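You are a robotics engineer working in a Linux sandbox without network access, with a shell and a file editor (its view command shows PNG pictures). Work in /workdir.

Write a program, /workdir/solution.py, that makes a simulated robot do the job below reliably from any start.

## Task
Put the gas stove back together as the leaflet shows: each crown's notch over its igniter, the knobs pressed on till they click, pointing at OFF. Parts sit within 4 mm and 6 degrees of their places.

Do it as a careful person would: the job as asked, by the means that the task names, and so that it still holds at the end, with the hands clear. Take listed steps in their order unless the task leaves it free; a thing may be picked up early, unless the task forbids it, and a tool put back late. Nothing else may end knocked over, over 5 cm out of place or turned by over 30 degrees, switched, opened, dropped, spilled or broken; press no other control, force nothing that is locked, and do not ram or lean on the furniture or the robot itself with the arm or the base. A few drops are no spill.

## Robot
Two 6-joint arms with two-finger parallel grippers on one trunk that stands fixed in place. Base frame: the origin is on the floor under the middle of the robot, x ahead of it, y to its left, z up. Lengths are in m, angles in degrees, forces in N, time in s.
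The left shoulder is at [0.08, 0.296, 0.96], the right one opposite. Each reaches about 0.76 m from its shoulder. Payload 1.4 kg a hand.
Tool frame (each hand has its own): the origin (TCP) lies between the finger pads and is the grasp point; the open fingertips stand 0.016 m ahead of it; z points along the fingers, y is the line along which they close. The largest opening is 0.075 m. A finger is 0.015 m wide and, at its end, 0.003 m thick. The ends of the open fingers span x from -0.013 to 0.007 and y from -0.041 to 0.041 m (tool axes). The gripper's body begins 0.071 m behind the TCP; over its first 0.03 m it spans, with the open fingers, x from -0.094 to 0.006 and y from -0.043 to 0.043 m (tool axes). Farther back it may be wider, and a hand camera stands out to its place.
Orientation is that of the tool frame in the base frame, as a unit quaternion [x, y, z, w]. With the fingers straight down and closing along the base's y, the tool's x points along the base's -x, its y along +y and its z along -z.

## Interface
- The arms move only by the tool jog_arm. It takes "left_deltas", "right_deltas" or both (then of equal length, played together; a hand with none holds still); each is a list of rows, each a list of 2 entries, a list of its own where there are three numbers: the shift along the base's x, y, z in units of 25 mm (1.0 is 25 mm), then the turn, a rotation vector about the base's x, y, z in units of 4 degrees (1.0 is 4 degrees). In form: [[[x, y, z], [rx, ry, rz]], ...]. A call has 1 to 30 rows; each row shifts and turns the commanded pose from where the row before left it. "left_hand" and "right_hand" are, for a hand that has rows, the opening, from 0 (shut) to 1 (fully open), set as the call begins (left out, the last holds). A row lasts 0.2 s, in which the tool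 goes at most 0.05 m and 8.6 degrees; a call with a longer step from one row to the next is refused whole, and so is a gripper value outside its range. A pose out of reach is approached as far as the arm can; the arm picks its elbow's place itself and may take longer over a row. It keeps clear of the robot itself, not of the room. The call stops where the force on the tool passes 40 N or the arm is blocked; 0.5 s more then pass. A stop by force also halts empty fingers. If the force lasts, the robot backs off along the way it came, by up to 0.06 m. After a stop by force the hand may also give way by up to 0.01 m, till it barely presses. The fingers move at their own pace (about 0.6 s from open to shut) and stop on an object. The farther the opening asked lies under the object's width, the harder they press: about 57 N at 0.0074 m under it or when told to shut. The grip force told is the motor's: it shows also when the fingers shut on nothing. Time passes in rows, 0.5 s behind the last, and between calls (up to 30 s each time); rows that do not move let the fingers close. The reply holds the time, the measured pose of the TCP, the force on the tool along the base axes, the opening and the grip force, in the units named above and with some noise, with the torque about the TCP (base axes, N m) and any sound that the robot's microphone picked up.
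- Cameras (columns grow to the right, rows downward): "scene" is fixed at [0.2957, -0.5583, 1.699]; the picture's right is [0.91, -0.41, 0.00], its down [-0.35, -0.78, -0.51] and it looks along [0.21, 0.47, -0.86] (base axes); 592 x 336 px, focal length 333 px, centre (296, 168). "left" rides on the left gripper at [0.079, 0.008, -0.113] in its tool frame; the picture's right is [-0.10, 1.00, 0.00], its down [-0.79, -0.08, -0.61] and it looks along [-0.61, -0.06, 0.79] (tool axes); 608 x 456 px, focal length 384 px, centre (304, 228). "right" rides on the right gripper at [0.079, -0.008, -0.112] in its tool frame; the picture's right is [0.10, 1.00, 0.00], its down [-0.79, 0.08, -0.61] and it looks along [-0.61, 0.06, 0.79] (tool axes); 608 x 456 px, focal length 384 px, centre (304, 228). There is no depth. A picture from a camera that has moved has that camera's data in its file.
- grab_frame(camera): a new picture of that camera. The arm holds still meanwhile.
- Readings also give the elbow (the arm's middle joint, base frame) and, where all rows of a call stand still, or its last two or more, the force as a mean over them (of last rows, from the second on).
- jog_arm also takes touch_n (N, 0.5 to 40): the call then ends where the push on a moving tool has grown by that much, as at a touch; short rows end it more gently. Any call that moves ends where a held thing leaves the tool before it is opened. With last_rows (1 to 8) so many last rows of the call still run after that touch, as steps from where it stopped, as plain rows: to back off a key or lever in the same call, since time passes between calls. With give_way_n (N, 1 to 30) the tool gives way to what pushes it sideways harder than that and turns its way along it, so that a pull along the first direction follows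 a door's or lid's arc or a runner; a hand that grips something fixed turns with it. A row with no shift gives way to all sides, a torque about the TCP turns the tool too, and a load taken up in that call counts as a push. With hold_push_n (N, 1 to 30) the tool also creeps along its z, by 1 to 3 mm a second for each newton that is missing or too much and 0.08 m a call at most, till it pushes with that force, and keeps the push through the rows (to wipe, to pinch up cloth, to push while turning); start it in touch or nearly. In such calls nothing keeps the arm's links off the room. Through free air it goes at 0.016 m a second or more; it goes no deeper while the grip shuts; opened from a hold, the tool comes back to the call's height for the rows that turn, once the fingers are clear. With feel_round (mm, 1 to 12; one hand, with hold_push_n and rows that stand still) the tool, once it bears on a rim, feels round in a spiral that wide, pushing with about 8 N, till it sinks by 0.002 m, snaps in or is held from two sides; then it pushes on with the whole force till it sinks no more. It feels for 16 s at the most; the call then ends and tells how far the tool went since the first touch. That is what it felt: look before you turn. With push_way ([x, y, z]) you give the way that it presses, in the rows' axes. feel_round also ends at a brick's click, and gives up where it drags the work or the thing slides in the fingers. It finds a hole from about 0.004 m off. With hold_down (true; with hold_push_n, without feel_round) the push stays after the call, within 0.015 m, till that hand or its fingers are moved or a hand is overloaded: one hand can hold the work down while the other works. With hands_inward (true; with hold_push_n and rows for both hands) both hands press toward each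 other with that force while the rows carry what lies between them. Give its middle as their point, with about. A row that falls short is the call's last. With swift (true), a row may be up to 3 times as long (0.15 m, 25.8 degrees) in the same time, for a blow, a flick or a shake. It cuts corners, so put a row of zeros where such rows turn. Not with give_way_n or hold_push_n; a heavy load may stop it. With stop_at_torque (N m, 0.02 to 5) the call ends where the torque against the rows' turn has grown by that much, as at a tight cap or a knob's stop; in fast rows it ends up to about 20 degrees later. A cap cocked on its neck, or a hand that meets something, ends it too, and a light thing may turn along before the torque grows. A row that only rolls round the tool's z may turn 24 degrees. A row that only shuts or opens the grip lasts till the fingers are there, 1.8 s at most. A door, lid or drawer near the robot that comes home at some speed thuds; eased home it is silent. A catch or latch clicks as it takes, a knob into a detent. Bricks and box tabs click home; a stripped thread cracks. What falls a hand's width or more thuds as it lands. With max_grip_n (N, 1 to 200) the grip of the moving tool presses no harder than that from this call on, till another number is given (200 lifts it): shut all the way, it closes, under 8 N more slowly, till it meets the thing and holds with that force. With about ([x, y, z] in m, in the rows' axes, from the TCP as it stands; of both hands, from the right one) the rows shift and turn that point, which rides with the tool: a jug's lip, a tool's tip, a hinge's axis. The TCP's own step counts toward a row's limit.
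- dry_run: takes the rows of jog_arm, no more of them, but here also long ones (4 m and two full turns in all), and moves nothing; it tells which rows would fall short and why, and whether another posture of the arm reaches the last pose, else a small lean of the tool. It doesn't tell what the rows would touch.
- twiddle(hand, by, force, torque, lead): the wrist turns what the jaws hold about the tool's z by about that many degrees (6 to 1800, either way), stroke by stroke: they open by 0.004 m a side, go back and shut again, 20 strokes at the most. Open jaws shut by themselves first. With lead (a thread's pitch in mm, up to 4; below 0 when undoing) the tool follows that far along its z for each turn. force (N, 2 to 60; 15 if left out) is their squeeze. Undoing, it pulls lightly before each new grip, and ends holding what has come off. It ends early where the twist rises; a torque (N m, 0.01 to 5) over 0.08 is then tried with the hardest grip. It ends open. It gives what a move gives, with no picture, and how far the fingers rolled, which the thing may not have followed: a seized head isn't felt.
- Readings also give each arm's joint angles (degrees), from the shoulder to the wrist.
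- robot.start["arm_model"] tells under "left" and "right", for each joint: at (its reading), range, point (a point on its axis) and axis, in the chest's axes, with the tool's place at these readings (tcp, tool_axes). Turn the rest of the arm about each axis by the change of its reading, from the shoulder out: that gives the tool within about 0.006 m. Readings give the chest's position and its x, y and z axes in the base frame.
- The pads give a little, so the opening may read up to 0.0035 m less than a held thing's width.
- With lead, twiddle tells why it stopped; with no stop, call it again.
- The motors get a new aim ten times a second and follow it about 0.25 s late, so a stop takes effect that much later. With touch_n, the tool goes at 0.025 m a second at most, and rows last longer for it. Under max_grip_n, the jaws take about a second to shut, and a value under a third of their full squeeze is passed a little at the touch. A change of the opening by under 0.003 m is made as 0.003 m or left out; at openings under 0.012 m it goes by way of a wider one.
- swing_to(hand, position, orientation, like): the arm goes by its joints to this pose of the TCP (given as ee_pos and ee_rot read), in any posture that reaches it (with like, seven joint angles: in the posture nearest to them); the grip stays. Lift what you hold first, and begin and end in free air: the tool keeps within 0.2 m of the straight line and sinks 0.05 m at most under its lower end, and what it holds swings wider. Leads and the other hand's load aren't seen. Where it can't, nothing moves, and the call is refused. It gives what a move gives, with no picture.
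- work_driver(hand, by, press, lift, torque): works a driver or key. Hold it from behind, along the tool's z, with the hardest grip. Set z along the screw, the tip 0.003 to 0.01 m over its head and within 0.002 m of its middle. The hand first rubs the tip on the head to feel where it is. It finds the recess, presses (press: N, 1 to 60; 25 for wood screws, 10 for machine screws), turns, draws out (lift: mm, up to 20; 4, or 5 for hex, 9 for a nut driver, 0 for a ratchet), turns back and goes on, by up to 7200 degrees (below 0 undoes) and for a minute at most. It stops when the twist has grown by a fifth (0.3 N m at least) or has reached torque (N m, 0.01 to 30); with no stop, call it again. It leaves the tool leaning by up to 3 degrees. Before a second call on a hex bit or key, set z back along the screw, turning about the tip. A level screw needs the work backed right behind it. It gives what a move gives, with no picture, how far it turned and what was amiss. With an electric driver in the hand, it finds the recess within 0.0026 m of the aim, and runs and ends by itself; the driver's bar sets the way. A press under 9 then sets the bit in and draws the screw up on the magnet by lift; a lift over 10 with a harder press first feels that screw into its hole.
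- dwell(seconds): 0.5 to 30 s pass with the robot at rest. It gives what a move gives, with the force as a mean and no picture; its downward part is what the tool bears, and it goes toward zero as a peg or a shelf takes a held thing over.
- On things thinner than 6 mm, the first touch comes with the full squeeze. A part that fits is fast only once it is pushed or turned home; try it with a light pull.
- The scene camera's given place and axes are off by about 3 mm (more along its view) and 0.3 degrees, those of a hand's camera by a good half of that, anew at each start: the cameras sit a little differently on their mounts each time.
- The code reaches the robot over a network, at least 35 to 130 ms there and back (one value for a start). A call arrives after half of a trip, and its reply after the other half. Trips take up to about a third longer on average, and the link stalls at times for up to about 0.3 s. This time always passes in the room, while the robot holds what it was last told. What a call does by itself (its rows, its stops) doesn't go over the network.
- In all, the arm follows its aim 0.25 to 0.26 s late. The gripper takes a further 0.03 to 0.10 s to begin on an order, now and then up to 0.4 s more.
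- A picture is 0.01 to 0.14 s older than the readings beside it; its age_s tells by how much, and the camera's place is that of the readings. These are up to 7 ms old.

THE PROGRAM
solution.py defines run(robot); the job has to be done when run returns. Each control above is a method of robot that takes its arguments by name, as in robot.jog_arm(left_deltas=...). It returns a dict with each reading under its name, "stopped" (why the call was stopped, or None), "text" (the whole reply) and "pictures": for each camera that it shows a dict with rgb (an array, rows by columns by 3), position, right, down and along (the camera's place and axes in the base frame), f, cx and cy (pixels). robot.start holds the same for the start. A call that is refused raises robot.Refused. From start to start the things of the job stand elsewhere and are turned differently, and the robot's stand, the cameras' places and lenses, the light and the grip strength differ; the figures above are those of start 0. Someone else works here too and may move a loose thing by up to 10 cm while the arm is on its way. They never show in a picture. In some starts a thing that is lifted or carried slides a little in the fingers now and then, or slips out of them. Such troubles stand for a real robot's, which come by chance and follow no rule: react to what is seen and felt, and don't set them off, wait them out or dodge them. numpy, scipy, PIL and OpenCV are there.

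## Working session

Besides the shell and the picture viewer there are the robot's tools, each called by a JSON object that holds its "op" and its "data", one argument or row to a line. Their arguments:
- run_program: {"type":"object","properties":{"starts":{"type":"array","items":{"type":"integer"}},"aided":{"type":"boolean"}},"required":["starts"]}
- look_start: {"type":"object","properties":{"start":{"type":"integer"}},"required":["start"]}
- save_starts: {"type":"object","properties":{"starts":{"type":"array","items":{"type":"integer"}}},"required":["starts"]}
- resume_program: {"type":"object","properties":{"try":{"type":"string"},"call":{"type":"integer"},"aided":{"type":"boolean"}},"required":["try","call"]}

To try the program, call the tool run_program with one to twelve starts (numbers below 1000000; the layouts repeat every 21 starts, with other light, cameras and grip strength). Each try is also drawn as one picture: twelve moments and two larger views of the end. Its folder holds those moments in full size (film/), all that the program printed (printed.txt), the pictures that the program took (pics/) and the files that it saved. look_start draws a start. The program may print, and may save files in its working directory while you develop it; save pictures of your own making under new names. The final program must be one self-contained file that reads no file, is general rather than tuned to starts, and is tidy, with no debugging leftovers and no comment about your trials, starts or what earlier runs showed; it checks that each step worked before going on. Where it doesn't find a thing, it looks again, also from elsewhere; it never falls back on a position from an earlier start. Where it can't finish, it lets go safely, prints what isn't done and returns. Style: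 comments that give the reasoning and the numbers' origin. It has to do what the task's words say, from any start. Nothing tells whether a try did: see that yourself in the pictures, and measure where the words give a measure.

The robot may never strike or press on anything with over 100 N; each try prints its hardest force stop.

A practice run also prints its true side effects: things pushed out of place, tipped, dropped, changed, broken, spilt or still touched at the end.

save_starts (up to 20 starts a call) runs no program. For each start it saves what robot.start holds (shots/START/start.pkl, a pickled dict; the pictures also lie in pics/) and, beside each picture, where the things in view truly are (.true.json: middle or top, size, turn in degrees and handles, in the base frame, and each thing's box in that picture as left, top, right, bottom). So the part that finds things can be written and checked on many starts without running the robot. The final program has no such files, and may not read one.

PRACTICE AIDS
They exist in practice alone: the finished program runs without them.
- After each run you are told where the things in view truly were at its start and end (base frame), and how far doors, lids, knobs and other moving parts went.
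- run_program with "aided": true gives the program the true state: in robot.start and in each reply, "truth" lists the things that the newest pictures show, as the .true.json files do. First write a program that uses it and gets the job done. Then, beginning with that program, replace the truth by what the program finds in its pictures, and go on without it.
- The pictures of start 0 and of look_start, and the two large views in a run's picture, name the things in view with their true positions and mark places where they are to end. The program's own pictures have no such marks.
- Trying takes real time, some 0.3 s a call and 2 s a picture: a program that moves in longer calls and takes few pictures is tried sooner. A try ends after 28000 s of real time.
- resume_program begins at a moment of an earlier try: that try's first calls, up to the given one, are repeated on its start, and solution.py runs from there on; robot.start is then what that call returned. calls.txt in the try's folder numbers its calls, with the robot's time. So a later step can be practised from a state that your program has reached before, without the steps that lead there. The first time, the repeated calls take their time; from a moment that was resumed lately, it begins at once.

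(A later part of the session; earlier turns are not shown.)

```bash
cd /workdir; cat src/g_job.py
```

```text
# ---------------------------------------------------------------- the job

def upright(T, height):
    return level(*T[:2, 3], height, yaw_of(T))


class Job:
    # Views of the stove for calibration: a point on it (x toward the arm's own side, y), the
    # hand's heading beside the arm's, the least lean and the distance. They use every joint.
    CALIBRATION = [((0.05, -0.03), 0, 20, 0.33), ((0.1, -0.04), 45, 10, 0.27), ((0.1, -0.04), -45, 10, 0.27),
                   ((0, -0.02), 0, 42, 0.24), ((0.135, -0.05), 0, 15, 0.2), ((0.17, -0.07), 90, 0, 0.25)]
    # Points on the table whose pictures cover all that one arm can reach round the stove.
    SURVEY = [(0.07, -0.2), (0.27, -0.2), (0.46, -0.13), (0.34, -0.03), (0.37, 0.1)]
    # Where the tries at a seat aim, outward from the shoulder and sideways. The seats have 1 to 2 mm
    # of play and the hand jitters by about 1 mm, so the same aim is worth a second try. It lies short,
    # as a part that lands on the brim slides outward under the push, and so falls in.
    NUDGES = np.array([(-1.2, 0), (-1.2, 0), (-2.4, 0), (-1.2, 1.2), (-1.2, -1.2), (0, 0), (-1.2, 0)]) * MM

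    def __init__(self, robot):
        self.arms = [Arm(robot, "right"), Arm(robot, "left")]
        self.stove, self.loose, self.seated, self.spots = None, [], {}, []
        self.parked, self.missed = [], []

    @property
    def table(self):
        return self.stove[Z, 3] - STOVE.height

    def room(self, without=None):
        return Room(self.stove, [part for part in self.loose + list(self.seated.values()) if part is not without])

    def seat(self, kind, column):
        """Where a part belongs; a cap follows its crown, which has some play in the burner."""
        seat = self.stove @ shift(STOVE.columns[column], *kind.seat)
        if kind in CAPS:
            seat[:2, 3] = self.seated[CROWNS[column], column].T[:2, 3]
        return seat

    # ------------------------------------------------------------ moving

    def steer(self, arm, T, opening=None):
        """Takes a hand, and the part it holds, to T by a free way; returns whether it got there."""
        points = hand_points(arm, max(arm.gap, opening or 0))
        if arm.load:
            points = np.vstack([points, apply(arm.held, part_points(arm.load.kind))])
        for _ in range(3):
            arm.play(route(arm, self.room(arm.load), T, points, 0.6 if arm.load else 1), opening)
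            if arm.reply["stopped"]:
                arm.rise(30 * MM)
            elif norm(arm.pose[:3, 3] - T[:3, 3]) < 30 * MM:  # sag and friction leave up to 25 mm
                return True
        return False

    def park(self, arm):
        if arm not in self.parked:
            aside = hand_pose((0.26, 0.45 * arm.side, 0.98), 30 * arm.side, 0)
            if self.stove is None:
                arm.go(aside, straight=False)
            else:
                self.steer(arm, aside)
            self.parked.append(arm)

    def travel(self, arm, T, opening=None):
        """Like steer, but the other arm gets out of the way first."""
        other = self.arms[arm is self.arms[0]]
        self.park(other)
        self.parked = [other]
        return self.steer(arm, T, opening)

    def hover(self, arm, T, opening=None):
        if not self.travel(arm, T, opening):
            raise Upset("is behind something that stops the arm")

    def look_at(self, point, distance, aside=0, least_lean=-5, arms=None):
        """A picture of the point by the arm that sees it best, or None if neither can get there."""
        room = self.room()
        poses = [(arm, vantage(arm, room, point, distance, -arm.side * aside, least_lean)) for arm in arms or self.arms]
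        poses = [(arm, T) for arm, T in poses if T is not None]
        if not poses:
            return None
        arm, T = min(poses, key=lambda pair: norm(point - pair[0].base) + 0.1 * (pair[0] in self.parked))
        self.travel(arm, T, OPEN)
        return arm.look()

    # ------------------------------------------------------------ seeing

    def find_stove(self):
        """Finds the stove from above, then calibrates both arms on it."""
        for tries, (y, heading, lean) in enumerate([(-0.16, 12, 25), (0.16, -12, 25), (-0.2, 35, 20), (0.2, -35, 20)]):
            arm, other = self.arms[tries % 2], self.arms[1 - tries % 2]
            self.park(other)
            self.parked = [other]
            arm.go(hand_pose((0.4, y, 0.99), heading, lean), straight=False)
            view = arm.look()
            arm.check_mount(view)
            # It faces the robot, give or take 15 degrees.
            fit = search_stove(view, (-104, -97, -90, -83, -76))
            if fit:
                break
        else:
            raise GiveUp("the stove was not found")
        sightings = [Sighting(view, fit)]
        self.stove = calibrate(self.arms, sightings, view.camera @ fit.T)
        for arm in (arm, other):
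            for (x, y), aside, lean, distance in self.CALIBRATION:
                view = self.look_at(apply(self.stove, (-arm.side * x, y, 0)), distance, aside, lean, [arm])
                if view:
                    arm.check_mount(view)
                    fit = self.fit_stove_widely(view)
                    if fit.share > 0.6:
                        sightings.append(Sighting(view, fit))
                        self.stove = calibrate(self.arms, sightings, self.stove)
            if sum(s.arm is arm for s in sightings) < 2:
                raise GiveUp(f"the {arm.name} hand's camera does not show the stove")
            self.survey([arm])

    def fit_stove_widely(self, view):
        """The stove's fit where the hand may be up to 9 degrees off what it reads."""
        T = inv(view.camera) @ self.stove
        fits = [Fit(view, STOVE, T, spread(4, 1), (10, 5, 3, 2)),
                Fit(view, STOVE, Slider(view, 60).best(STOVE, T, (-6, -3, 0, 3, 6))[1], spread(20, 5), (10, 5, 3, 2))]
        return max(fits, key=lambda fit: fit.share)

    def stove_in(self, view, load):
        """The stove's pose by this picture, which takes out what the calibration leaves here; or None."""
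        back, hand = inv(view.camera), view.arm.true(view.reading)
        view.cover_parts([*self.seated.values(), load])
        fits = [Fit(view, STOVE, back @ self.stove, spread(2, 0.5), reaches, axes=inv(hand) @ self.stove)
                for reaches in ((8, 4, 2.5, 2), (18, 12, 8, 4, 2.5, 2))]
        view.unmask()
        fit = max(fits, key=lambda fit: fit.share)
        return view.camera @ fit.T if fit.share > 0.45 and fit.seen > 30 else None

    def survey(self, arms, aside=0, wider=1.0):
        for arm in arms:
            for x, y in self.SURVEY:
                point = apply(self.stove, (-arm.side * x * wider, y * wider, -STOVE.height))
                view = self.look_at(point, 0.35, aside, arms=[arm])
                if view:
                    self.notice(view)

    def notice(self, view):
        """Searches a picture for parts on the table, brings the list of loose parts up to date and returns those seen."""
        back, found = inv(view.camera), []
        view.cover_solids(STOVE.body + Room.LEAFLET, back @ self.stove)
        overhead = Overhead(view, self.table)
        for kind in KINDS:
            for T in overhead.candidates(kind) + [upright(part.T, self.table) for part in self.loose if part.kind is kind]:
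                fit = fit_standing(view, kind, T)
                # A part fits with 0.8 or more; wood grain, shadows and other sizes stay under 0.65.
                if fit.share > 0.69 and fit.in_view > 0.7:
                    merit = fit.share * fit.in_view - 0.5 * norm(fit.T[:3, 3])
                    found.append(Part(kind, upright(view.camera @ fit.T, self.table), merit, fit.clarity))
        for old in self.loose:
            T = back @ old.T
            plain = T[Z, 3] > 0.1 and norm(T[:3, 3]) < 0.4 and view.clear(view.project(apply(T, part_points(old.kind)))).all()
            if plain and not any(old.apart(new) < 15 * MM for new in found):
                old.merit = 0  # moved, or just in glare: it stays an obstacle until it shows up elsewhere
        view.unmask()
        kept = []
        for part in sorted(found + self.loose, key=lambda part: -part.merit - 0.1 * (part in found)):
            same = [other for other in kept if other.apart(part) < 0.6 * (other.kind.radius + part.kind.radius)]
            if not same:
                kept.append(part)
            elif same[0].kind is part.kind and same[0].clarity < min(part.clarity, 0.4):
                same[0].T, same[0].clarity = level(*same[0].T[:3, 3], yaw_of(part.T)), part.clarity
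        self.loose = [part for k, part in enumerate(kept)
                      if part.merit or sum(other.kind is part.kind for other in kept[:k]) < self.wanting(part.kind)]
        return [part for part in self.loose if any(new.kind is part.kind and new.apart(part) < 15 * MM for new in found)]

    def wanting(self, kind):
        return (3 if kind in (SUPPORT, KNOB) else 1) - sum(part.kind is kind for part in self.seated.values())

    def inspect(self, part):
        """Looks at a part on the table from nearby, from other sides if need be; returns it as it stands now, or None."""
        best = None
        for aside, distance in ((0, 0.22), (50, 0.22), (-50, 0.22), (0, 0.33)):
            view = self.look_at(part.T[:3, 3], distance, aside)
            seen = [new for new in self.notice(view) if new.kind is part.kind] if view else []
            if seen:
                part = best = min(seen, key=part.apart)
                if part.kind.mark is None or part.clarity > 0.4:
                    break
        return best

    def find_fallen(self, part):
        """Looks for a part under where it was last, be it aslant or on the stove; returns it or None.

        Seen face on, a tilt and its mirror image look alike, so two views have to agree.
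        """
        kind, sightings = part.kind, []
        places = [level(*part.T[:2, 3], z, yaw_of(part.T)) for z in (self.table, self.stove[Z, 3])]
        point = np.mean(places, 0)[:3, 3]
        part.merit = 0
        for aside, farther in ((0, 0), (40, 0), (-40, 0), (20, 0.08), (-20, 0.08)):
            view = self.look_at(point, 0.19 + kind.radius + farther, aside)
            if view is None:
                continue
            # Others of its kind would be taken for it, and a black cap swallows a support's outline.
            view.cover_parts(other for other in self.loose + list(self.seated.values())
                             if other is not part and other.merit and (other.kind is kind or kind is SUPPORT))
            fit = fit_fallen(view, kind, places + Overhead(view, self.table).candidates(kind))
            T = view.camera @ fit.T
            if fit.share < 0.55 or not -8 * MM < T[Z, 3] - self.table < 110 * MM:
                continue
            sightings.append(Part(kind, T, fit.share, fit.clarity))
            agreeing = [s for s in sightings if norm(s.T[:3, 3] - T[:3, 3]) < 8 * MM and tilt_of(inv(T) @ s.T) < 10]
            if len(agreeing) > 1:
                best = max(agreeing, key=lambda s: s.merit + min(s.clarity, 0.4))
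                part.T, part.merit, part.clarity = best.T, best.merit / 2, best.clarity
                if tilt_of(T) < 7 and T[Z, 3] < self.table + 10 * MM:
                    part.T = upright(part.T, self.table)
                self.loose = [other for other in self.loose if other is not part] + [part]
                return part
        return None

    def plan(self, part, goal):
        """Parts may be set down in front of the stove, or wherever one has stood."""
        row = [self.stove @ shift(x, -0.19) for x in np.arange(-0.35, 0.36, 0.05)]
        spots = [level(*T[:2, 3], self.table, yaw_of(self.stove)) for T in row + self.spots + [part.T]]
        return plan(self.arms, self.room(part), part, goal, spots)

    def choose(self, kind, goal):
        """The loose part of this kind that is easiest to bring to the goal, freshly seen."""
        for aside, wider in ((0, 1), (40, 1.15), (-40, 0.9), (None, None)):
            known = [part for part in self.loose if part.kind is kind]
            for old in sorted(known, key=lambda part: (not part.merit, self.plan(part, goal)[0])):
                part = self.inspect(old) or self.find_fallen(old)
                if part:
                    return part
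            if aside is not None:
                self.survey(sorted(self.arms, key=lambda arm: arm in self.parked), aside, wider)
        raise GiveUp(f"no {kind.name} was found")

    def refit(self, view, part, sigma, guesses=(), axes=np.eye(4), least=0):
        """Updates a part's pose from a close picture, if it is about there or at one of the guesses.

        Returns the fit's share, or 0 if it does not show so.
        """
        kind, slider, fits = part.kind, Slider(view, 30), []
        for T in [inv(view.camera) @ T for T in (part.T, *guesses)]:
            fits += [Fit(view, kind, T, sigma, (6, 4, 2.5, 2), start, axes) for start in (T, slider.best(kind, T)[1])]
        fit = max(fits, key=lambda fit: fit.share)
        # Against the light, glare and shadow can swallow two thirds of a cap's outline.
        if fit.share <= max(least, 0.3 if kind in CAPS else 0.42):
            return 0
        if kind.mark is not None:
            degrees, clarity = find_mark(view, kind, fit.T)
            if clarity > 0.3 and abs(wrap(degrees)) > 20:
                return 0
        part.T = view.camera @ fit.T
        return fit.share

    def check(self, part, column):
        """Looks at a part that was let go on the stove; returns whether it sits as it should."""
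        kind, seat, misses = part.kind, self.seat(part.kind, column), []
        for aside in (0, 35, -35):
            view = self.look_at(seat[:3, 3], 0.13 + 1.5 * kind.radius, aside)
            stove = self.stove_in(view, part) if view else None
            if stove is None:
                continue
            if kind is SUPPORT:
                view.cover_parts(self.seated.values(), 3)
                view.cover_solids(STOVE.brims(column, (inv(stove) @ view.camera)[:3, 3]), inv(view.camera) @ stove, 3)
            seen = Part(kind, stove @ inv(self.stove) @ part.T)
            lowered = stove @ inv(self.stove) @ level(*part.T[:2, 3], seat[Z, 3], yaw_of(part.T))
            if not self.refit(view, seen, spread(2, (2, 2, 4)), [lowered]):
                continue
            part.T = self.stove @ inv(stove) @ seen.T
            off = inv(seat) @ part.T
            # One camera tells distance worst, so a miss along its line of sight counts less.
            sight = unit((inv(seat) @ view.camera)[:3, 3])
            turned = 0 if kind in CAPS else wrap(yaw_of(off), kind.period)
            misses.append(np.r_[off[:3, 3] - 0.4 * (off[:3, 3] @ sight) * sight, np.degrees(off[:2, Z]), turned])
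            miss = np.mean(misses, 0)
            # The task allows 4 mm and 6 degrees; the rest is kept for the error of this measure.
            # A support with one side on the well's brim is tilted by 2.5 degrees.
            if norm(miss[:3]) < 3 * MM and norm(miss[3:5]) < (1.8 if kind is SUPPORT else 3.5) and abs(miss[5]) < 4:
                return True
        return False

    # ------------------------------------------------------------ handling

    def pick(self, arm, part, grip):
        """Grips a part and lifts it clear."""
        kind = part.kind
        self.hover(arm, shift(z=HOVER) @ part.T @ grip, opening_for(kind))
        # If it was missed here before and then found here again, it is only hard to see from this side.
        if not (self.refit(arm.look(), part, spread((3.5, 3.5, 3), (0.5, 0.5, 3)))
                or any(part.apart(missed) < 8 * MM for missed in self.missed)):
            self.missed.append(Part(kind, part.T))
            raise Upset("is not where it was")
        arm.lower(shift(z=2 * MM) @ part.T @ grip)
        self.refit(arm.look(), part, spread(1, (0.5, 0.5, 1.5)))
        if not -4 * MM < arm.lower(part.T @ grip) < 2 * MM:
            raise Upset("could not be reached")
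        arm.source, arm.held = arm.pose, inv(arm.pose) @ part.T
        arm.held[Y, 3] = 0  # the fingers centre it
        arm.set_fingers(0)
        part.merit /= 4  # any new sighting will be worth more
        if not -PADS_GIVE < arm.gap - kind.width < 2.5 * MM:
            raise Upset("was not gripped")
        arm.load = part
        self.spots.append(part.T)
        # Taking up its weight first keeps the hand from dragging it as it rises.
        if arm.exert((0, 0, kind.weight)):
            arm.rise(HOVER + 5 * MM)
        self.sight_load(arm)

    def let_go(self, arm, kind):
        load, arm.load = arm.load, None
        if load:
            arm.exert((0, 0, -kind.weight))
        arm.set_fingers(max(arm.gap, opening_for(kind)))
        arm.rise(HOVER + 12 * MM)

    def sight_load(self, arm):
        """Takes a picture and finds the part in the hand, where it may have slid or swung."""
        part, view = arm.load, arm.look()
        share = self.refit(view, part, spread((1, 0.7, 1), (1.5, 3, 1.5)), axes=arm.held)
        if share < 0.6:
            swung = [arm.pose @ turn(Y, degrees) @ arm.held for degrees in (-30, -20, -10, 10, 20, 30)]
            self.refit(view, part, spread((4, 0.7, 4), (1.5, 6, 1.5)), swung, arm.held, max(share, 0.3) + 0.08)
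        arm.held = inv(arm.pose) @ part.T
        return view

    def set_down(self, arm, spot):
        """Sets the load on the table, to be taken anew."""
        part = arm.load
        self.hover(arm, shift(z=HOVER) @ spot @ inv(arm.held))
        self.sight_load(arm)
        # The table's height is known to a few millimetres, so go on till it bears the part.
        arm.lower(shift(z=-12 * MM) @ spot @ inv(arm.held))
        self.let_go(arm, part.kind)
        part.T = upright(part.T, self.table)

    def put_back(self, arm, kind):
        """Frees the hand; a part that it still holds goes back to where it was taken."""
        try:
            if arm.load:
                self.travel(arm, shift(z=HOVER) @ arm.source)
                arm.lower(shift(z=-12 * MM) @ arm.source)
        except Upset as reason:
            print(f"The {kind.name} {reason}.")
        self.let_go(arm, kind)

    def aim(self, arm, seat):
        """The seat's pose by a new picture of the load and the stove."""
        stove = self.stove_in(self.sight_load(arm), arm.load)
        return seat if stove is None else stove @ inv(self.stove) @ seat

    def insert(self, arm, seat):
        """Brings the load over its seat, aims by the picture, lowers it in and lets go.

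        Returns False if a knob has not clicked.
        """
        part, kind, clicks = arm.load, arm.load.kind, arm.clicks
        outward = turn(Z, arm.azimuth(seat[:3, 3]))
        for nudge in self.NUDGES:
            if arm.slack(seat @ inv(arm.held)) < 0:
                raise Upset("has slid too far in the hand")
            nudge = shift(*apply(outward, (*nudge, 0)))
            self.hover(arm, shift(z=kind.entry + 18 * MM) @ seat @ inv(arm.held))
            for height in (9 * MM, 4 * MM):
                goal = self.aim(arm, seat)
                if arm.lower(shift(z=kind.entry + height) @ nudge @ goal @ inv(arm.held)) > 8 * MM:
                    raise Upset("meets something over its seat")
            arm.lower(shift(z=-5 * MM) @ nudge @ goal @ inv(arm.held), force=5 if kind is KNOB else 2)
            goal = self.aim(arm, seat)
            if part.T[Z, 3] - goal[Z, 3] < 0.7 * kind.entry:
                break
        else:
            raise Upset("does not go in")
        if kind is KNOB:
            # A push fit takes 5 to 25 N.
            for newtons in (14, 20, 25, 30):
                if arm.clicks == clicks:
                    arm.press(newtons)
            if arm.force[Z] > 4:
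                arm.relax()
        self.let_go(arm, kind)
        part.T = seat @ inv(goal) @ part.T
        return kind is not KNOB or arm.clicks > clicks

    def mount(self, kind, column):
        """Brings a part of this kind to its seat, and starts over with it where that goes wrong."""
        seat, part = self.seat(kind, column), None
        for _ in range(7):
            part = part or self.choose(kind, seat)
            cost, arm, grip, target, final = self.plan(part, seat)
            if not np.isfinite(cost):
                raise GiveUp(f"the {kind.name} is out of reach")
            try:
                self.pick(arm, part, grip)
                if not final:
                    self.set_down(arm, target)
                    part = self.inspect(part) or self.find_fallen(part)
                    continue
                if self.insert(arm, target) and self.check(part, column):
                    break
                print(f"The {kind.name} does not sit right.")
            except Upset as reason:
                print(f"The {kind.name} {reason}.")
                self.put_back(arm, kind)
            part = self.find_fallen(part)
            # It may lie right after all, though a knob will not have clicked by itself.
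            if part and kind is not KNOB and norm(part.T[:3, 3] - seat[:3, 3]) < 6 * MM and self.check(part, column):
                break
        else:
            raise GiveUp(f"the {kind.name} could not be put in place")
        self.loose = [other for other in self.loose if other is not part]
        self.seated[kind, column] = part


def run(robot):
    job = Job(robot)
    try:
        job.find_stove()
        # The leaflet's order. The middle comes last, as either arm can serve it.
        for kinds in (CROWNS, CAPS, [SUPPORT] * 3, [KNOB] * 3):
            for column in (0, 2, 1):
                job.mount(kinds[column], column)
    except GiveUp as reason:
        print("Not done:", reason)
    for arm in job.arms:
        job.park(arm)
```

```bash
cd /workdir; cat dev/trace.py dev/tail.py dev/build.py dev/sum.py dev/lib.py dev/ov2.py dev/sub.py
```

```text
# ---- dev trace
_TXT=[]
def say(*a):
    _TXT.append('[%d] '%(len(LOG.log)-1)+' '.join(str(x) for x in a))
def _f(T): return '(%.1f %.1f %.1f | %.1f %.1f %.1f)'%(*(T[:3,3]*1000),*np.degrees(to_twist(T)[3:]))
def _wrap(cls,name,after=None,before=None):
    f=getattr(cls,name)
    def g(*a,**k):
        b=before(*a,**k) if before else None
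        r=f(*a,**k)
        if after: after(r,b,*a,**k)
        return r
    setattr(cls,name,g)
def _state(job):
    LOG.notes.append(('cal',job.stove,{A.name:(A.errors.copy(),A.mount) for A in job.arms},len(LOG.log)-1))
_wrap(Job,'find_stove',lambda r,b,job:(_state(job),say('stove',_f(job.stove),[(p.kind.name[:9],round(p.merit,2)) for p in job.loose],len(job.loose))))
_wrap(Job,'mount',None,lambda job,kind,column:say('== mount',kind.name,column))
def _pick_b(job,arm,part,grip): say('pick',arm.name,'lean %.0f'%np.degrees(np.arccos(-grip[2,2])),_f(part.T),'clarity %.2f'%part.clarity,'q',arm.joints(part.T@grip).round())
_wrap(Job,'pick',lambda r,b,job,arm,part,grip:say('picked',_f(grip@arm.held),'gap',arm.gap),_pick_b)
_LASTFIT=[]
_wrap(Fit,'__init__',lambda r,b,f,view,model,T,*a,**k:(_LASTFIT.append(f),_LASTFIT.__delitem__(slice(0,-12))))
_wrap(Arm,'look',lambda v,b,arm:setattr(v,'i',len(LOG.log)-1))
def _refit(r,T0,job,view,part,*a,**k):
    sh=r or max(f.share for f in _LASTFIT[-2:]); say('  refit',bool(r),'%.2f'%sh,_f(inv(T0)@part.T)); LOG.notes.append(('fit',view.i,part.kind.name,inv(view.camera)@T0,inv(view.camera)@part.T,sh))
_wrap(Job,'refit',_refit,lambda job,view,part,*a,**k:part.T)
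def _sin(r,b,job,view,load=None):
    f=max(_LASTFIT[-2:],key=lambda f:f.share); P=job.stove if load is None else level(*load.T[:3,3],yaw_of(job.stove))
    say('  stove %.2f %d'%(f.share,f.seen),None if r is None else _f(inv(P)@r@inv(job.stove)@P)); LOG.notes.append(('fit',view.i,'stove',inv(view.camera)@job.stove,f.T,f.share))
_wrap(Job,'stove_in',_sin)
def _low(r,b,arm,T,**k):
    P=shift(*T[:3,3]); say('  lower %.1f'%(r*1000),'calls',len(LOG.log)-1-b,_f(inv(P)@arm.pose@inv(T)@P),'F',arm.force)
_wrap(Arm,'lower',_low,lambda *a,**k:len(LOG.log)-1)
def _play(r,b,arm,*a,**k):
    if not r and not arm.reply['stopped']: say('  !! reach')
    if 'heard' in arm.reply: say('  heard',arm.reply['heard'],'F',arm.force)
_wrap(Arm,'note',lambda r,b,arm,reply:reply.get('stopped') and say('  !! stop',reply['stopped'][:70]))
_wrap(Arm,'play',_play)
_wrap(Job,'check',lambda r,b,job,part,c:say('check',part.kind.name,r,_f(inv(job.seat(part.kind,c))@part.T),'aimed',_f(inv(job.seat(part.kind,c))@b)),lambda job,part,c:part.T)
_wrap(Job,'find_fallen',lambda r,b,job,part:say('fallen',part.kind.name,_f(b),'->',r and _f(r.T)),lambda job,part:part.T)
_wrap(Job,'put_back',None,lambda job,arm,kind:say('put back',bool(arm.load)))
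_wrap(Arm,'relax',lambda r,b,arm:say('  relaxed F',arm.force))
_ff=fit_fallen
def fit_fallen(view,kind,places):
    r=_ff(view,kind,places); say('  fallen fit %.2f %.2f'%(r.share,r.in_view),_f(view.camera@r.T)); LOG.notes.append(('fit',view.i,kind.name,r.T,r.T,r.share)); return r
def _aim(r,b,job,arm,seat):
    H=turn(Z,yaw_of(arm.pose@turn(Y,180))); P=shift(*r[:3,3])@H; say('  aim: part off',_f(inv(P)@arm.load.T@inv(r)@P))
_wrap(Job,'aim',_aim)
_wrap(Job,'insert',None,lambda job,arm,seat:say('insert q',arm.joints(seat@inv(arm.held)).round()))
_wrap(Job,'set_down',None,lambda job,arm,spot:say('set down',_f(spot)))
_wrap(Arm,'press',lambda r,b,arm,n:say('  press',n,'F',arm.force,_f(inv(shift(*b[:3,3]))@arm.pose@inv(b)@shift(*b[:3,3]))),lambda arm,n:arm.pose)
_wrap(Arm,'rise',lambda r,b,arm,n:say('  rise',_f(inv(shift(*b[:3,3]))@arm.pose@inv(b)@shift(*b[:3,3]))),lambda arm,n:arm.pose)
_run0=run
def run(robot):
    try: _run0(robot)
    finally: open('trace.txt','w').write('\n'.join(_TXT)+'\n')


# ---- dev harness
import pickle as _pk, traceback as _tb
class _Log:
    def __init__(s,r): s._r=r; s.start=r.start; s.Refused=r.Refused; s.log=[('start',{},s._thin(r.start))]; s.notes=[]; s.truth=r.start.get('truth')
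    def _thin(s,r):
        r=dict(r)
        if r.get('pictures'): r['pictures']={c:{k:v for k,v in p.items() if k!='rgb'} for c,p in r['pictures'].items()}
        return r
    def __getattr__(s,n):
        def f(**k):
            r=getattr(s._r,n)(**k); s.log.append((n,k,s._thin(r))); s.truth=r.get('truth',s.truth); return r
        return f
_run=run
def run(robot):
    global LOG
    LOG=_Log(robot)
    try: _run(LOG)
    except Exception: print(_tb.format_exc())
    finally:
        _pk.dump(LOG.log,open('log.pkl','wb')); _pk.dump(LOG.notes,open('notes.pkl','wb'))
import sys,glob
src=''.join(open(f).read() for f in sorted(glob.glob('/workdir/src/[a-y]_*.py')))
mode=sys.argv[1] if len(sys.argv)>1 else 'dev'
if mode=='final': out=src.rstrip()+'\n'
else: out=src+''.join(open(f).read() for f in sys.argv[2:])+open('/workdir/dev/tail.py').read()
compile(out,'s','exec'); open('/workdir/solution.py','w').write(out); print(len(out.splitlines()),'lines')
import sys,glob,re,os
# one line for each run: tries at each seat, and everything unusual
for d in sorted(sum((glob.glob(f'/workdir/runs/{a}*') for a in sys.argv[1:]),[])):
    if not os.path.exists(d+'/trace.txt'): continue
    out=[]; notes=[]; aims=0
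    for l in open(d+'/trace.txt'):
        if '== mount' in l: out.append(l.split()[-2][:2]+l.split()[-1]+':')
        elif 'insert q' in l: aims=0
        elif 'aim:' in l: aims+=1
        elif 'set down' in l: out[-1]+='>'
        elif '] check' in l:
            out[-1]+=str(aims//3)+('' if ' True' in l else 'X')
            if ' True' not in l: notes.append(l.strip()[:110])
        elif re.search(r'\] fallen|!!|put back|refit False',l): notes.append(l.strip()[:120])
    print(os.path.basename(d),' '.join(out))
    for n in notes[:14]: print('     ',n)
import glob,pickle,json,sys,os,time
_src=''.join(open(f).read() for f in sorted(glob.glob('/workdir/src/[a-y]_*.py')))
exec(compile(_src,'all.py','exec'))
np.set_printoptions(linewidth=200,suppress=True)
sys.path.insert(0,'/workdir/dev')
from sheet import sheet
class Fake:
    def __init__(s,start): s.start=start
def load(run):
    run=glob.glob(f'/workdir/runs/{run}*')[0]
    L=pickle.load(open(run+'/log.pkl','rb'))
    files=sorted(glob.glob(run+'/pics/*.png'),key=lambda f:int(os.path.basename(f).split('_')[0])); it=iter([f for f in files if not os.path.basename(f).startswith('000_')])
    for i,(n,a,r) in enumerate(L):
        for c,p in (r.get('pictures') or {}).items():
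            if 'rgb' not in p: p['file']=next(it,None) if i else f'{run}/pics/000_{c}.png'
    return L
def pic(p):
    if 'rgb' in p: return p
    return dict(p,rgb=cv2.imread(p['file'])[:,:,::-1])
def views(run):
    L=load(run); st=dict(L[0][2]); st['pictures']={c:pic(p) for c,p in st['pictures'].items()}
    rb=Fake(st); arms={h:Arm(rb,h) for h in('left','right')}; out=[]
    for i,(n,a,r) in enumerate(L):
        if 'left_ee_pos' in r:
            for A in arms.values(): A.note(r)
        if n=='grab_frame' and a['camera']!='scene':
            h=a['camera']; v=View(pic(r['pictures'][h]),arms[h]); v.i=i; v.truth=r.get('truth'); out.append(v)
    return L,arms,out
def draw(v,fits,mask=False,gamma=1):
    im=(255*(v.rgb[:,:,::-1]/255)**gamma).astype(np.uint8).copy()
    if mask: im[v.mask>0]=im[v.mask>0]//2+np.uint8([60,0,0])
    for r in fits:
        if r is None or not r.seen: continue
        for p,g in zip(v.project(apply(r.T,r.points)),r.good): cv2.circle(im,tuple((p*16).round().astype(int).tolist()),12,(0,255,0) if g else (0,0,255),-1,cv2.LINE_AA,4)
    return im
def zoom(v,r,size=360,gamma=0.6,pad=1.25,label=None,T=None,model=None):
    if T is None and not r.seen: return np.zeros((size,size,3),np.uint8)
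    if T is None: T,P,good=r.T,r.points,r.good
    else: P=model.edges(inv(T)[:3,3])[:,:3]; good=np.ones(len(P),bool)
    uv=v.project(apply(T,P)); c=(uv.min(0)+uv.max(0))/2; w=np.ptp(uv,axis=0).max()*pad+6; k=size/w
    M=np.array([[-k,0,size/2+k*c[0]],[0,-k,size/2+k*c[1]]])
    im=cv2.warpAffine((255*(v.rgb[:,:,::-1]/255)**gamma).astype(np.uint8),M,(size,size),flags=cv2.INTER_CUBIC)
    for p,g in zip(uv@M[:,:2].T+M[:,2],good): cv2.circle(im,tuple((p*16).round().astype(int).tolist()),18,(0,255,0) if g else (0,0,255),-1,cv2.LINE_AA,4)
    if label: cv2.putText(im,label,(4,16),0,0.5,(0,255,255),1)
    return im
def grid(ims,cols,out='/workdir/dev/s.png'):
    ims=list(ims)
    while len(ims)%cols: ims.append(np.zeros_like(ims[0]))
    cv2.imwrite(out,np.vstack([np.hstack(ims[i:i+cols]) for i in range(0,len(ims),cols)]))
def true_stove(truth):
    t=[t for t in truth if t['name']=='gas stove'][0]
    return level(*t['centre'][:2],0.796,t['yaw'])@shift(y=-0.0125)
def all_truth(s):
    th=[]
    for c in ['scene','left','right']:
        for t in json.load(open(f'/workdir/shots/{s%21}/pics/000_{c}.true.json'))['things']:
            if not any(t['centre']==u['centre'] for u in th): th.append(t)
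    return th
def kind_of(name):
    if 'support' in name: return SUPPORT
    if 'knob' in name: return KNOB
    for k in KINDS:
        if k.name==name.replace(' burner',''): return k
def true_part(t): return level(*t['centre'][:2],t['foot_top_z'][0],t['yaw'])
def track(L,A):
    """(index, commanded pose, read pose) for each jog of this arm"""
    A.note(L[0][2]); C=A.reading.copy(); out=[]
    for i,(n,a,r) in enumerate(L):
        if n=='jog_arm' and A.name+'_deltas' in a:
            for d,w in a[A.name+'_deltas']:
                C=pose(Rotation.from_rotvec(np.array(w)*4,degrees=True)*Rotation.from_matrix(C[:3,:3]),C[:3,3]+np.array(d)*0.025)
            A.note(r); out.append((i,C,A.reading))
    return out
def refine(items,D,keys,rounds=4,reaches=(6,4,2.5,2),prior=3.0):
    """items: (view, model, T0, sigma); refines the dims D[keys] (mm)"""
    D0=dict(D)
    for it in range(rounds):
        H=np.eye(len(keys))/prior**2; g=np.array([D0[k]-D[k] for k in keys])/prior**2; F=[]
        for v,m,T0,sig in items:
            f=Fit(v,m,T0,sig,reaches); F.append(f)
            if f.share<0.45: continue
            def res(T):
                E=m.edges(inv(T)[:3,3]); uv,n=v.trace(T,E)
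                d=norm(f.points[:,None]-E[None,:,:3],axis=2)*1000+3*(1-np.abs(f.normals@n.T)); j=d.argmin(1)
                return ((f.targets-uv[j])*n[j]).sum(1)*np.sign((f.normals*n[j]).sum(1))
            r=res(f.T); Jp=np.array([(r-res(f.T@from_twist(e*h)))/h for e,h in zip(np.eye(6),[2e-5]*3+[2e-4]*3)]).T; Jd=[]
            for k in keys:
                D[k]+=0.02; Jd.append((r-res(f.T))/0.02); D[k]-=0.02
            Jd=np.array(Jd).T; w=f.weight*(np.abs(Jd).max(1)<8)*(np.abs(Jp[:,:3]).max(1)<8000)*(np.abs(Jp[:,3:]).max(1)<800)
            W=np.diag(sig**-2.); A=Jp.T@(Jp*w[:,None])+W; B=Jp.T@(Jd*w[:,None]); gp=Jp.T@(w*r)+W@to_twist(inv(f.T)@T0)
            H+=Jd.T@(Jd*w[:,None])-B.T@np.linalg.solve(A,B); g+=Jd.T@(w*r)-B.T@np.linalg.solve(A,gp)
        d=np.linalg.solve(H,g)
        for k,x in zip(keys,d): D[k]+=float(np.clip(x,-1.5,1.5))
    print({k:round(D[k],2) for k in keys},'sd',np.sqrt(np.diag(inv(H))).round(2),'share',np.round(np.percentile([f.share for f in F],[0,10,50,90]),2))
    return F
def survey(run,s):
    L,arms,V=views(run); N=pickle.load(open(glob.glob(f'/workdir/runs/{run}*')[0]+'/notes.pkl','rb'))
    _,S,E,M=[n for n in N if n[0]=='cal'][-1]
    for A,e,m in zip(arms.values(),E,M): A.errors=e; A.mount=m
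    W=S@inv(true_stove(all_truth(s))); TR=[(kind_of(t['name']),W@true_part(t)) for t in all_truth(s) if kind_of(t['name'])]
    idx=[n[1] for n in N if n[0]=='survey']; V=[v for v in V if v.i in idx]
    for v in V: v.unmask()
    return arms,S,TR,V
def model_of(n): return STOVE if n=='stove' else [k for k in KINDS if k.name==n][0]
def job_views(run):
    L,arms,V=views(run); N=pickle.load(open(glob.glob(f'/workdir/runs/{run}*')[0]+'/notes.pkl','rb'))
    c=[n for n in N if n[0]=='cal'][-1]
    for h,(e,m) in c[2].items(): arms[h].errors=e; arms[h].mount=m
    for v in V: v.unmask(); v.fits=[(model_of(n[2]),)+n[3:] for n in N if n[0]=='fit' and n[1]==v.i]
    return L,arms,{v.i:v for v in V},c[1],N
def overlay(v,fits=None,scale=1,crop=None,gamma=0.7,r=14):
    im=(255*(v.rgb[:,:,::-1]/255)**gamma).astype(np.uint8); x0,y0,x1,y1=crop or (0,0,608,456)
    im=cv2.resize(im[y0:y1,x0:x1],None,fx=scale,fy=scale,interpolation=cv2.INTER_CUBIC if scale>1 else cv2.INTER_AREA)
    for m,T0,T,sh in (v.fits if fits is None else fits):
        P=apply(T,m.edges(inv(T)[:3,3])[:,:3]); P=P[P[:,2]>.01]; uv=v.project(P); uv=uv[v.clear(uv)]
        for p in (uv-[x0,y0]+.5)*scale-.5: cv2.circle(im,tuple((p*16).round().astype(int).tolist()),r,(255,0,0) if m is STOVE else (0,0,255),-1,cv2.LINE_AA,4)
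    cv2.putText(im,str(v.i),(4,16),0,0.55,(0,255,0),2)
    return im
def scatter(sets,size=300,title=''):
    im=np.full((size,size,3),255,np.uint8); P=np.vstack([p for p in sets if len(p)]); lo,hi=P.min(0),P.max(0); hi=hi+1e-9
    f=lambda p:(int(20+(p[0]-lo[0])/(hi[0]-lo[0])*(size-30)),int(size-20-(p[1]-lo[1])/(hi[1]-lo[1])*(size-40)))
    cv2.line(im,f((lo[0],0)),f((hi[0],0)),(200,200,200)); cv2.line(im,f((0,lo[1])),f((0,hi[1])),(200,200,200))
    for p,c in zip(sets,[(200,120,0),(0,0,220),(0,150,0),(0,0,0),(200,0,200)]):
        for x in p: cv2.circle(im,f(x),2,c,-1)
    cv2.putText(im,'%s x %.2f..%.2f y %.2f..%.2f'%(title,lo[0],hi[0],lo[1],hi[1]),(2,12),0,.38,(0,0,0)); return im
def jac(A,q):
    T=A.forward(q); D=A.forward(q+np.eye(6)*0.01)
    return np.c_[(D[:,:3,3]-T[:3,3]),Rotation.from_matrix(D[:,:3,:3]@T[:3,:3].T).as_rotvec()].T/np.radians(0.01)
class Dims(dict):
    """dict view (mm) on attributes: key -> list of (obj, attr) that move together"""
    def __init__(s,m): s.m=m; dict.__init__(s,{k:getattr(*v[0])*1000 for k,v in m.items()})
    def __setitem__(s,k,x):
        d=(x-s[k])/1000; dict.__setitem__(s,k,x)
        for o,a in s.m[k]: setattr(o,a,getattr(o,a)+d)
exec(open('/workdir/dev/lib.py').read())
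# ov2.py cols scale crop RUN:id,id ...
cols=int(sys.argv[1]); scale=float(sys.argv[2]); crop=None if sys.argv[3]=='-' else tuple(map(int,sys.argv[3].split(','))); ims=[]
for a in sys.argv[4:]:
    run,ids=a.split(':'); L,arms,V,S,N=job_views(run)
    for i in ids.split(','):
        i=min(V,key=lambda k:abs(k-int(i)-.1)); ims.append(overlay(V[i],scale=scale,crop=crop))
grid(ims,cols)
def sub(p,pairs):
    p='/workdir/'+p; s=open(p).read()
    for a,b in pairs:
        assert s.count(a)==1,(p,a,s.count(a))
        s=s.replace(a,b)
    open(p,'w').write(s)
```

```bash
cd /workdir; python3 dev/sum.py 017; awk -F'[][]' '$2>=420 && $2<=530' runs/017_start0/trace.txt | cut -c1-170
```

```text
017_start0 cr0:>1 cr2:1 cr1:1 ca0:1 ca2:1 ca1:1 su0:1 su2:1 su1:>2 kn0:1 kn2:>1 kn1:>1
      [460] put back False
      [468] fallen pan support (393.3 329.0 754.3 | 1.0 -0.5 77.5) -> (390.4 326.7 745.8 | 0.0 0.0 77.4)
      [486] put back False
      [494] fallen pan support (393.5 329.0 754.2 | 1.1 -0.5 77.6) -> (390.9 326.7 745.8 | 0.0 0.0 77.4)
017_start10 cr0:1 cr2:1 cr1:1 ca0:1 ca2:1 ca1:1 su0:6 su2:1 su1:>1 kn0:1 kn2:>1 kn1:1X1X1
      [223]   !! stop stopped in row 6 (left hand): the held thing left the tool; the comman
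      [223] put back False
      [229] fallen large cap (476.8 -59.2 825.5 | -1.9 -1.1 0.1) -> (461.7 -66.1 744.2 | 0.0 0.0 5.1)
      [271]   refit False 0.45 (0.0 -0.0 0.0 | -0.0 -0.0 -0.0)
      [724]   refit False 0.31 (0.0 0.0 0.0 | 0.0 -0.0 0.0)
      [865]   refit False 0.45 (-0.0 0.0 0.0 | -0.0 -0.0 -0.0)
      [868]   refit False 0.35 (0.0 0.0 0.0 | 0.0 0.0 0.0)
      [872]   refit False 0.28 (-0.0 -0.0 0.0 | -0.0 -0.0 0.0)
      [902]   refit False 0.68 (0.0 -0.0 0.0 | -0.0 -0.0 -0.0)
      [904] check knob False (1.5 -0.4 3.9 | 1.5 0.4 0.1) aimed (1.5 -0.4 3.9 | 1.5 0.4 0.1)
      [908] fallen knob (576.4 -65.4 808.4 | 1.5 -0.8 -85.4) -> (579.2 -66.4 804.5 | -0.4 -0.4 -86.2)
      [966] check knob False (-1.9 0.1 0.8 | 1.1 0.5 0.4) aimed (-1.9 0.1 0.8 | 1.1 0.5 0.4)
      [970] fallen knob (576.7 -62.0 805.3 | 1.2 -0.4 -85.1) -> (577.8 -63.2 805.1 | 0.9 0.2 -85.0)
017_start3 cr0:>1 cr2:>1 cr1:1 ca0:>1 ca2:1 ca1:1 su0:1 su2:1 su1:1 kn0:1 kn2:1 kn1:>1
017_start8 cr0:1 cr2:1 cr1:1 ca0:1 ca2:2 ca1:4 su0:4 su2:1 su1:>3 kn0:1 kn2:>1 kn1:>1X1X1X1X1X1X
      [330]   refit False 0.24 (0.0 -0.0 0.0 | -0.0 -0.0 0.0)
      [337]   refit False 0.52 (0.0 0.0 0.0 | 0.0 0.0 -0.0)
      [378]   refit False 0.39 (-0.0 0.0 0.0 | -0.0 -0.0 0.0)
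      [646]   !! stop stopped in row 1 (right hand): the force on the tool passed its limit
      [882]   !! reach
      [978] check knob False (0.3 -0.1 0.2 | 0.8 0.0 0.7) aimed (0.3 -0.1 0.2 | 0.8 0.0 0.7)
      [982] fallen knob (560.2 -81.3 806.0 | 0.6 -0.6 -90.7) -> (563.8 -79.0 806.7 | 0.9 0.4 -90.3)
      [1038] check knob False (-0.1 1.7 1.0 | 1.3 -0.0 0.2) aimed (-0.1 1.7 1.0 | 1.3 -0.0 0.2)
      [1042] fallen knob (562.1 -80.9 806.8 | 1.0 -1.1 -91.1) -> (562.7 -77.4 806.1 | 0.1 0.2 -89.2)
      [1097] check knob False (0.4 2.0 0.2 | 1.2 0.4 0.5) aimed (0.4 2.0 0.2 | 1.2 0.4 0.5)
      [1101] fallen knob (562.4 -81.4 806.0 | 1.3 -0.6 -90.9) -> (564.2 -78.9 806.9 | 1.1 0.0 -90.8)
      [1160]   !! reach
      [1167] check knob False (0.2 1.2 0.5 | 0.8 -0.0 0.6) aimed (0.2 1.2 0.5 | 0.8 -0.0 0.6)
      [1171] fallen knob (561.6 -81.2 806.2 | 0.6 -0.6 -90.8) -> (562.5 -77.4 805.6 | 0.5 -0.2 -90.7)
[421]   lower 0.4 calls 3 (-0.2 -0.3 0.4 | -0.1 -0.1 -0.1) F [ 3.1 -1.3 -2.8]
[431]   lower 6.7 calls 10 (0.3 0.7 6.7 | -0.0 -0.0 0.1) F [-1.4  1.1 -2.9]
[432]   refit True 0.73 (0.7 -0.4 0.1 | 0.3 -0.3 0.0)
[432]   stove 0.87 52 (-1.1 2.1 1.1 | 0.4 0.1 0.2)
[432]   aim: part off (-1.2 1.3 2.0 | 0.2 0.3 0.1)
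[435]   rise (-2.7 0.6 33.6 | 0.4 1.0 -0.0)
[437]   stove 0.67 132 (-0.4 0.6 0.1 | -0.0 0.0 0.0)
[437]   refit True 0.74 (-0.4 -1.0 -2.8 | -0.6 0.2 -0.2)
[437] check pan support True (-1.0 -0.2 -0.8 | -0.1 -0.5 179.9) aimed (-1.3 -1.2 2.1 | -0.2 -0.4 -179.9)
[437] == mount pan support 2
[439] pick right lean 50 (390.9 327.6 745.8 | 0.0 0.0 77.6) clarity 0.00 q [ 59.  75.  39.  18. -14. -12.]
[443]   refit True 0.91 (2.3 -0.6 8.1 | 0.4 -0.9 0.1)
[453]   lower -1.7 calls 10 (0.2 0.5 -1.7 | 0.1 -0.1 -0.1) F [ 0.7  0.8 -0.1]
[454]   refit True 0.90 (-0.5 -1.5 0.3 | 0.0 -0.0 -0.2)
[460]   lower -5.3 calls 6 (-0.4 -1.0 -5.3 | -0.4 0.2 -0.3) F [ 1.9  3.2 -0.7]
[460] put back False
[462]   rise (1.3 1.3 38.9 | 0.1 0.0 0.1)
[466]   fallen fit 0.85 1.00 (390.4 326.7 744.0 | 0.8 0.1 77.4)
[468]   fallen fit 0.77 1.00 (390.9 327.2 744.0 | 0.8 -0.2 77.4)
[468] fallen pan support (393.3 329.0 754.3 | 1.0 -0.5 77.5) -> (390.4 326.7 745.8 | 0.0 0.0 77.4)
[468] pick right lean 50 (390.4 326.7 745.8 | 0.0 0.0 77.4) clarity 0.00 q [ 59.  74.  40.  17. -14. -12.]
[472]   refit True 0.91 (3.4 -0.6 8.1 | 0.4 -0.9 0.3)
[478]   lower -0.4 calls 6 (-0.0 -0.1 -0.4 | -0.1 -0.0 -0.1) F [-0.2 -1.4  0.3]
[479]   refit True 0.89 (-0.5 -1.9 0.2 | 0.1 -0.1 -0.1)
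[486]   lower -8.0 calls 7 (0.5 -1.2 -8.0 | 0.1 -0.1 -0.2) F [ 1.6  3.4 -1.2]
[486] put back False
[488]   rise (0.2 0.3 38.3 | 0.2 -0.1 0.2)
[492]   fallen fit 0.87 1.00 (390.9 326.7 743.9 | 0.8 0.1 77.4)
[494]   fallen fit 0.79 1.00 (390.7 327.6 743.7 | 0.8 -0.2 77.5)
[494] fallen pan support (393.5 329.0 754.2 | 1.1 -0.5 77.6) -> (390.9 326.7 745.8 | 0.0 0.0 77.4)
[494] pick right lean 50 (390.9 326.7 745.8 | 0.0 0.0 77.4) clarity 0.00 q [ 59.  75.  40.  17. -14. -12.]
[498]   refit True 0.91 (3.2 -0.4 8.1 | 0.4 -0.9 0.3)
[503]   lower -2.0 calls 5 (0.2 0.6 -2.0 | 0.1 -0.4 -0.3) F [ 0.1  2.2 -0.1]
[504]   refit True 0.91 (-0.4 -1.6 0.5 | 0.0 -0.1 -0.2)
[508]   lower -2.3 calls 4 (0.2 -0.1 -2.3 | 0.1 -0.0 -0.1) F [ 0.7  2.8 -0.1]
[511]   rise (3.5 0.8 29.0 | 0.0 -0.2 -0.0)
[512]   refit True 0.93 (0.0 0.6 0.1 | 0.0 -0.2 0.2)
[512] picked (0.0 0.6 2.3 | 0.0 -0.1 0.3) gap 0.0056
[512] insert q [18. 37. 99. -5. 13. 11.]
[515]   refit True 0.90 (0.7 -0.2 0.5 | -0.0 0.0 0.1)
[515]   stove 0.75 76 (1.6 1.0 0.5 | 0.3 0.1 -0.4)
[515]   aim: part off (-5.3 9.9 31.2 | -2.4 0.0 1.5)
[524]   lower -0.6 calls 9 (-0.2 -0.1 -0.6 | -0.1 -0.1 0.1) F [-1.6  0.4 -3.2]
[525]   refit True 0.86 (0.1 0.1 -0.0 | 0.1 0.0 -0.1)
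[525]   stove 0.79 67 (0.8 1.0 0.8 | 0.3 -0.1 -0.3)
[525]   aim: part off (-1.1 -1.1 13.1 | 0.3 0.0 -0.0)
```

```bash
cd /workdir; awk -F'[][]' '$2>=560 && $2<=720' runs/017_start8/trace.txt | cut -c1-170; grep -n "^ *64[3-8]" runs/017_start8/calls.txt | cut -c1-260
```

```text
[561]   refit True 0.90 (0.2 0.2 0.1 | -0.1 0.1 -0.0)
[561]   stove 0.71 66 (0.6 -0.8 0.6 | 0.3 -0.3 -0.2)
[561]   aim: part off (-0.6 -6.1 30.2 | -3.0 1.4 1.3)
[565]   lower -0.8 calls 4 (-0.1 0.7 -0.8 | 0.1 -0.0 0.2) F [ 1.1  0.3 -2.5]
[566]   refit True 0.84 (0.1 -0.0 0.1 | -0.0 0.0 -0.1)
[566]   stove 0.79 75 (1.3 -0.5 0.8 | 0.3 -0.3 -0.4)
[566]   aim: part off (-1.5 1.2 13.1 | 0.1 -0.0 0.3)
[573]   lower -0.0 calls 7 (0.2 -0.2 -0.0 | 0.1 -0.2 0.0) F [-0.6  0.8 -1. ]
[586]   lower 4.1 calls 13 (0.5 0.1 4.1 | -0.0 -0.4 -0.0) F [ 0.2 -0.5 -2.3]
[587]   refit True 0.72 (-0.1 -0.3 -0.1 | -0.1 0.5 -0.1)
[587]   stove 0.87 69 (1.5 -0.6 -0.0 | 0.3 -0.3 -0.5)
[587]   aim: part off (-0.2 -0.3 -0.0 | -0.1 0.1 -0.1)
[590]   rise (-1.7 -0.4 31.9 | -0.1 0.7 -0.0)
[592]   stove 0.91 86 (1.7 0.7 -0.7 | 0.1 -0.2 -0.1)
[592]   refit True 0.74 (-0.3 0.3 -0.6 | 0.4 -0.1 0.4)
[592] check pan support True (-0.0 -0.6 -0.6 | 0.3 0.2 90.3) aimed (0.3 -0.2 -0.0 | -0.1 -0.0 89.9)
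[592] == mount pan support 1
[595] pick left lean 40 (679.8 269.4 745.5 | 0.0 0.0 52.1) clarity 0.00 q [ 4. 62. 57. 28. 25. 34.]
[597]   refit True 0.79 (0.7 1.1 -2.8 | 0.2 -0.4 0.2)
[603]   lower -0.1 calls 6 (-0.1 -0.4 -0.1 | -0.1 0.0 -0.2) F [ 0.3 -0.4  0.7]
[604]   refit True 0.86 (-0.7 -0.9 0.0 | 0.1 0.0 -0.1)
[606]   lower 0.6 calls 2 (-0.3 0.1 0.6 | -0.0 -0.2 -0.2) F [0.7 0.1 0.7]
[609]   rise (-1.6 -0.6 22.7 | 0.0 0.7 0.0)
[610]   refit True 0.90 (0.8 -1.1 0.8 | -0.3 -0.1 -0.0)
[610] picked (0.8 -1.3 0.1 | -0.1 0.0 0.2) gap 0.0053
[610] set down (498.9 234.7 745.5 | 0.0 0.0 58.6)
[612]   refit True 0.86 (-0.3 -0.2 -0.3 | 0.1 -0.0 0.1)
[622]   lower 7.5 calls 10 (3.3 -1.0 7.5 | -0.1 -0.4 -0.3) F [ 1.9 -0.2 -2. ]
[625]   rise (-2.6 -0.7 34.5 | -0.0 0.6 -0.1)
[627] pick right lean 50 (498.9 235.0 745.5 | 0.0 0.0 57.7) clarity 0.00 q [49. 66. 57.  7. -7. -6.]
[631]   refit True 0.66 (3.5 -2.3 10.5 | 0.4 -2.4 -0.1)
[639]   lower 0.5 calls 8 (0.7 0.1 0.5 | 0.1 -0.0 0.0) F [-1.3 -2.3  0.6]
[640]   refit True 0.55 (-0.1 -2.6 -0.4 | -0.0 0.0 -0.2)
[645]   lower -1.3 calls 5 (0.4 -0.4 -1.3 | -0.1 -0.1 0.0) F [-0.8 -0.9  0.6]
[646]   !! stop stopped in row 1 (right hand): the force on the tool passed its limit 
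[648]   rise (-0.6 -0.3 22.8 | -0.4 0.4 -0.1)
[649]   refit True 0.88 (3.3 0.2 -0.5 | 0.1 1.4 0.1)
[649] picked (3.5 0.2 0.8 | 0.2 1.3 0.0) gap 0.0056
[649] insert q [25. 51. 74.  7. 21. 17.]
[652]   refit True 0.83 (1.6 0.2 0.0 | -0.0 -0.2 -0.0)
[652]   stove 0.50 36 (3.4 1.0 3.7 | 0.3 -0.1 -0.2)
[652]   aim: part off (-0.2 11.2 33.6 | -2.3 -0.9 1.3)
[660]   lower -0.3 calls 8 (-0.7 -0.2 -0.3 | 0.1 0.0 0.1) F [-2.5 -1.6 -2.5]
[661]   refit True 0.84 (0.3 0.0 -0.1 | -0.0 -0.0 0.1)
[661]   stove 0.68 41 (3.3 1.6 3.3 | 0.4 0.1 -0.5)
[661]   aim: part off (-2.1 -0.7 13.8 | -0.2 0.2 0.5)
[664]   lower 0.6 calls 3 (0.2 0.1 0.6 | -0.2 0.1 0.1) F [ 1.5  0.2 -1.1]
[676]   lower 6.0 calls 12 (0.2 0.1 6.0 | -0.1 -0.3 -0.0) F [-0.7  0.4 -2.8]
[677]   refit True 0.74 (-0.7 0.1 -0.3 | -0.0 0.7 -0.2)
[677]   stove 0.51 37 (2.4 -0.3 -1.2 | -0.1 -0.0 -0.2)
[677]   aim: part off (0.7 -1.2 5.5 | -0.0 -0.1 -0.6)
[679]   refit True 0.81 (-0.0 -0.2 -0.1 | 0.0 -0.0 0.1)
[679]   stove 0.65 49 (3.1 0.9 3.5 | 0.4 0.1 -0.5)
[679]   aim: part off (-1.8 1.2 17.6 | -0.4 1.1 0.6)
[683]   lower -2.6 calls 4 (0.3 0.1 -2.6 | -0.2 0.0 0.0) F [-0.4  0.1 -2.6]
[684]   refit True 0.84 (-0.2 0.2 0.1 | 0.0 -0.0 0.1)
[684]   stove 0.81 36 (2.7 1.3 3.9 | 0.5 0.1 -0.5)
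[684]   aim: part off (-1.4 -0.6 11.0 | -0.2 0.1 0.1)
[691]   lower -0.5 calls 7 (0.1 0.4 -0.5 | 0.1 -0.2 0.3) F [ 0.9  1.4 -1.6]
[704]   lower 4.8 calls 13 (-0.2 -0.0 4.8 | 0.0 -0.1 -0.3) F [-2.6 -0.4 -0.5]
[705]   refit True 0.70 (-0.4 -0.2 -0.1 | -0.2 0.5 -0.3)
[705]   stove 0.51 35 (2.2 -0.4 -1.3 | -0.1 0.0 -0.3)
[705]   aim: part off (0.3 -1.4 5.0 | -0.2 -0.2 -0.7)
[707]   refit True 0.82 (0.3 0.1 -0.2 | 0.1 0.0 0.2)
[707]   stove 0.64 42 (2.3 1.8 3.6 | 0.5 0.1 -0.4)
[707]   aim: part off (-5.3 1.1 14.9 | -0.3 1.7 0.7)
[709]   lower -3.6 calls 2 (0.2 -0.4 -3.6 | -0.2 0.1 0.1) F [ 1.2  1.6 -2.9]
[710]   refit True 0.83 (0.0 0.0 -0.1 | 0.1 -0.0 0.2)
[710]   stove 0.79 34 (2.7 2.9 3.5 | 0.6 0.1 -0.5)
[710]   aim: part off (-3.1 -0.8 10.3 | -0.1 0.1 0.3)
[715]   lower 0.2 calls 5 (0.2 0.5 0.2 | 0.2 -0.0 -0.0) F [ 0.4  0.1 -2. ]
643:643 1016.0 s jog_arm
644:644 1017.4 s jog_arm
645:645 1018.8 s jog_arm
646:646 1019.7 s jog_arm
647:647 1021.2 s jog_arm
648:648 1023.0 s jog_arm
```

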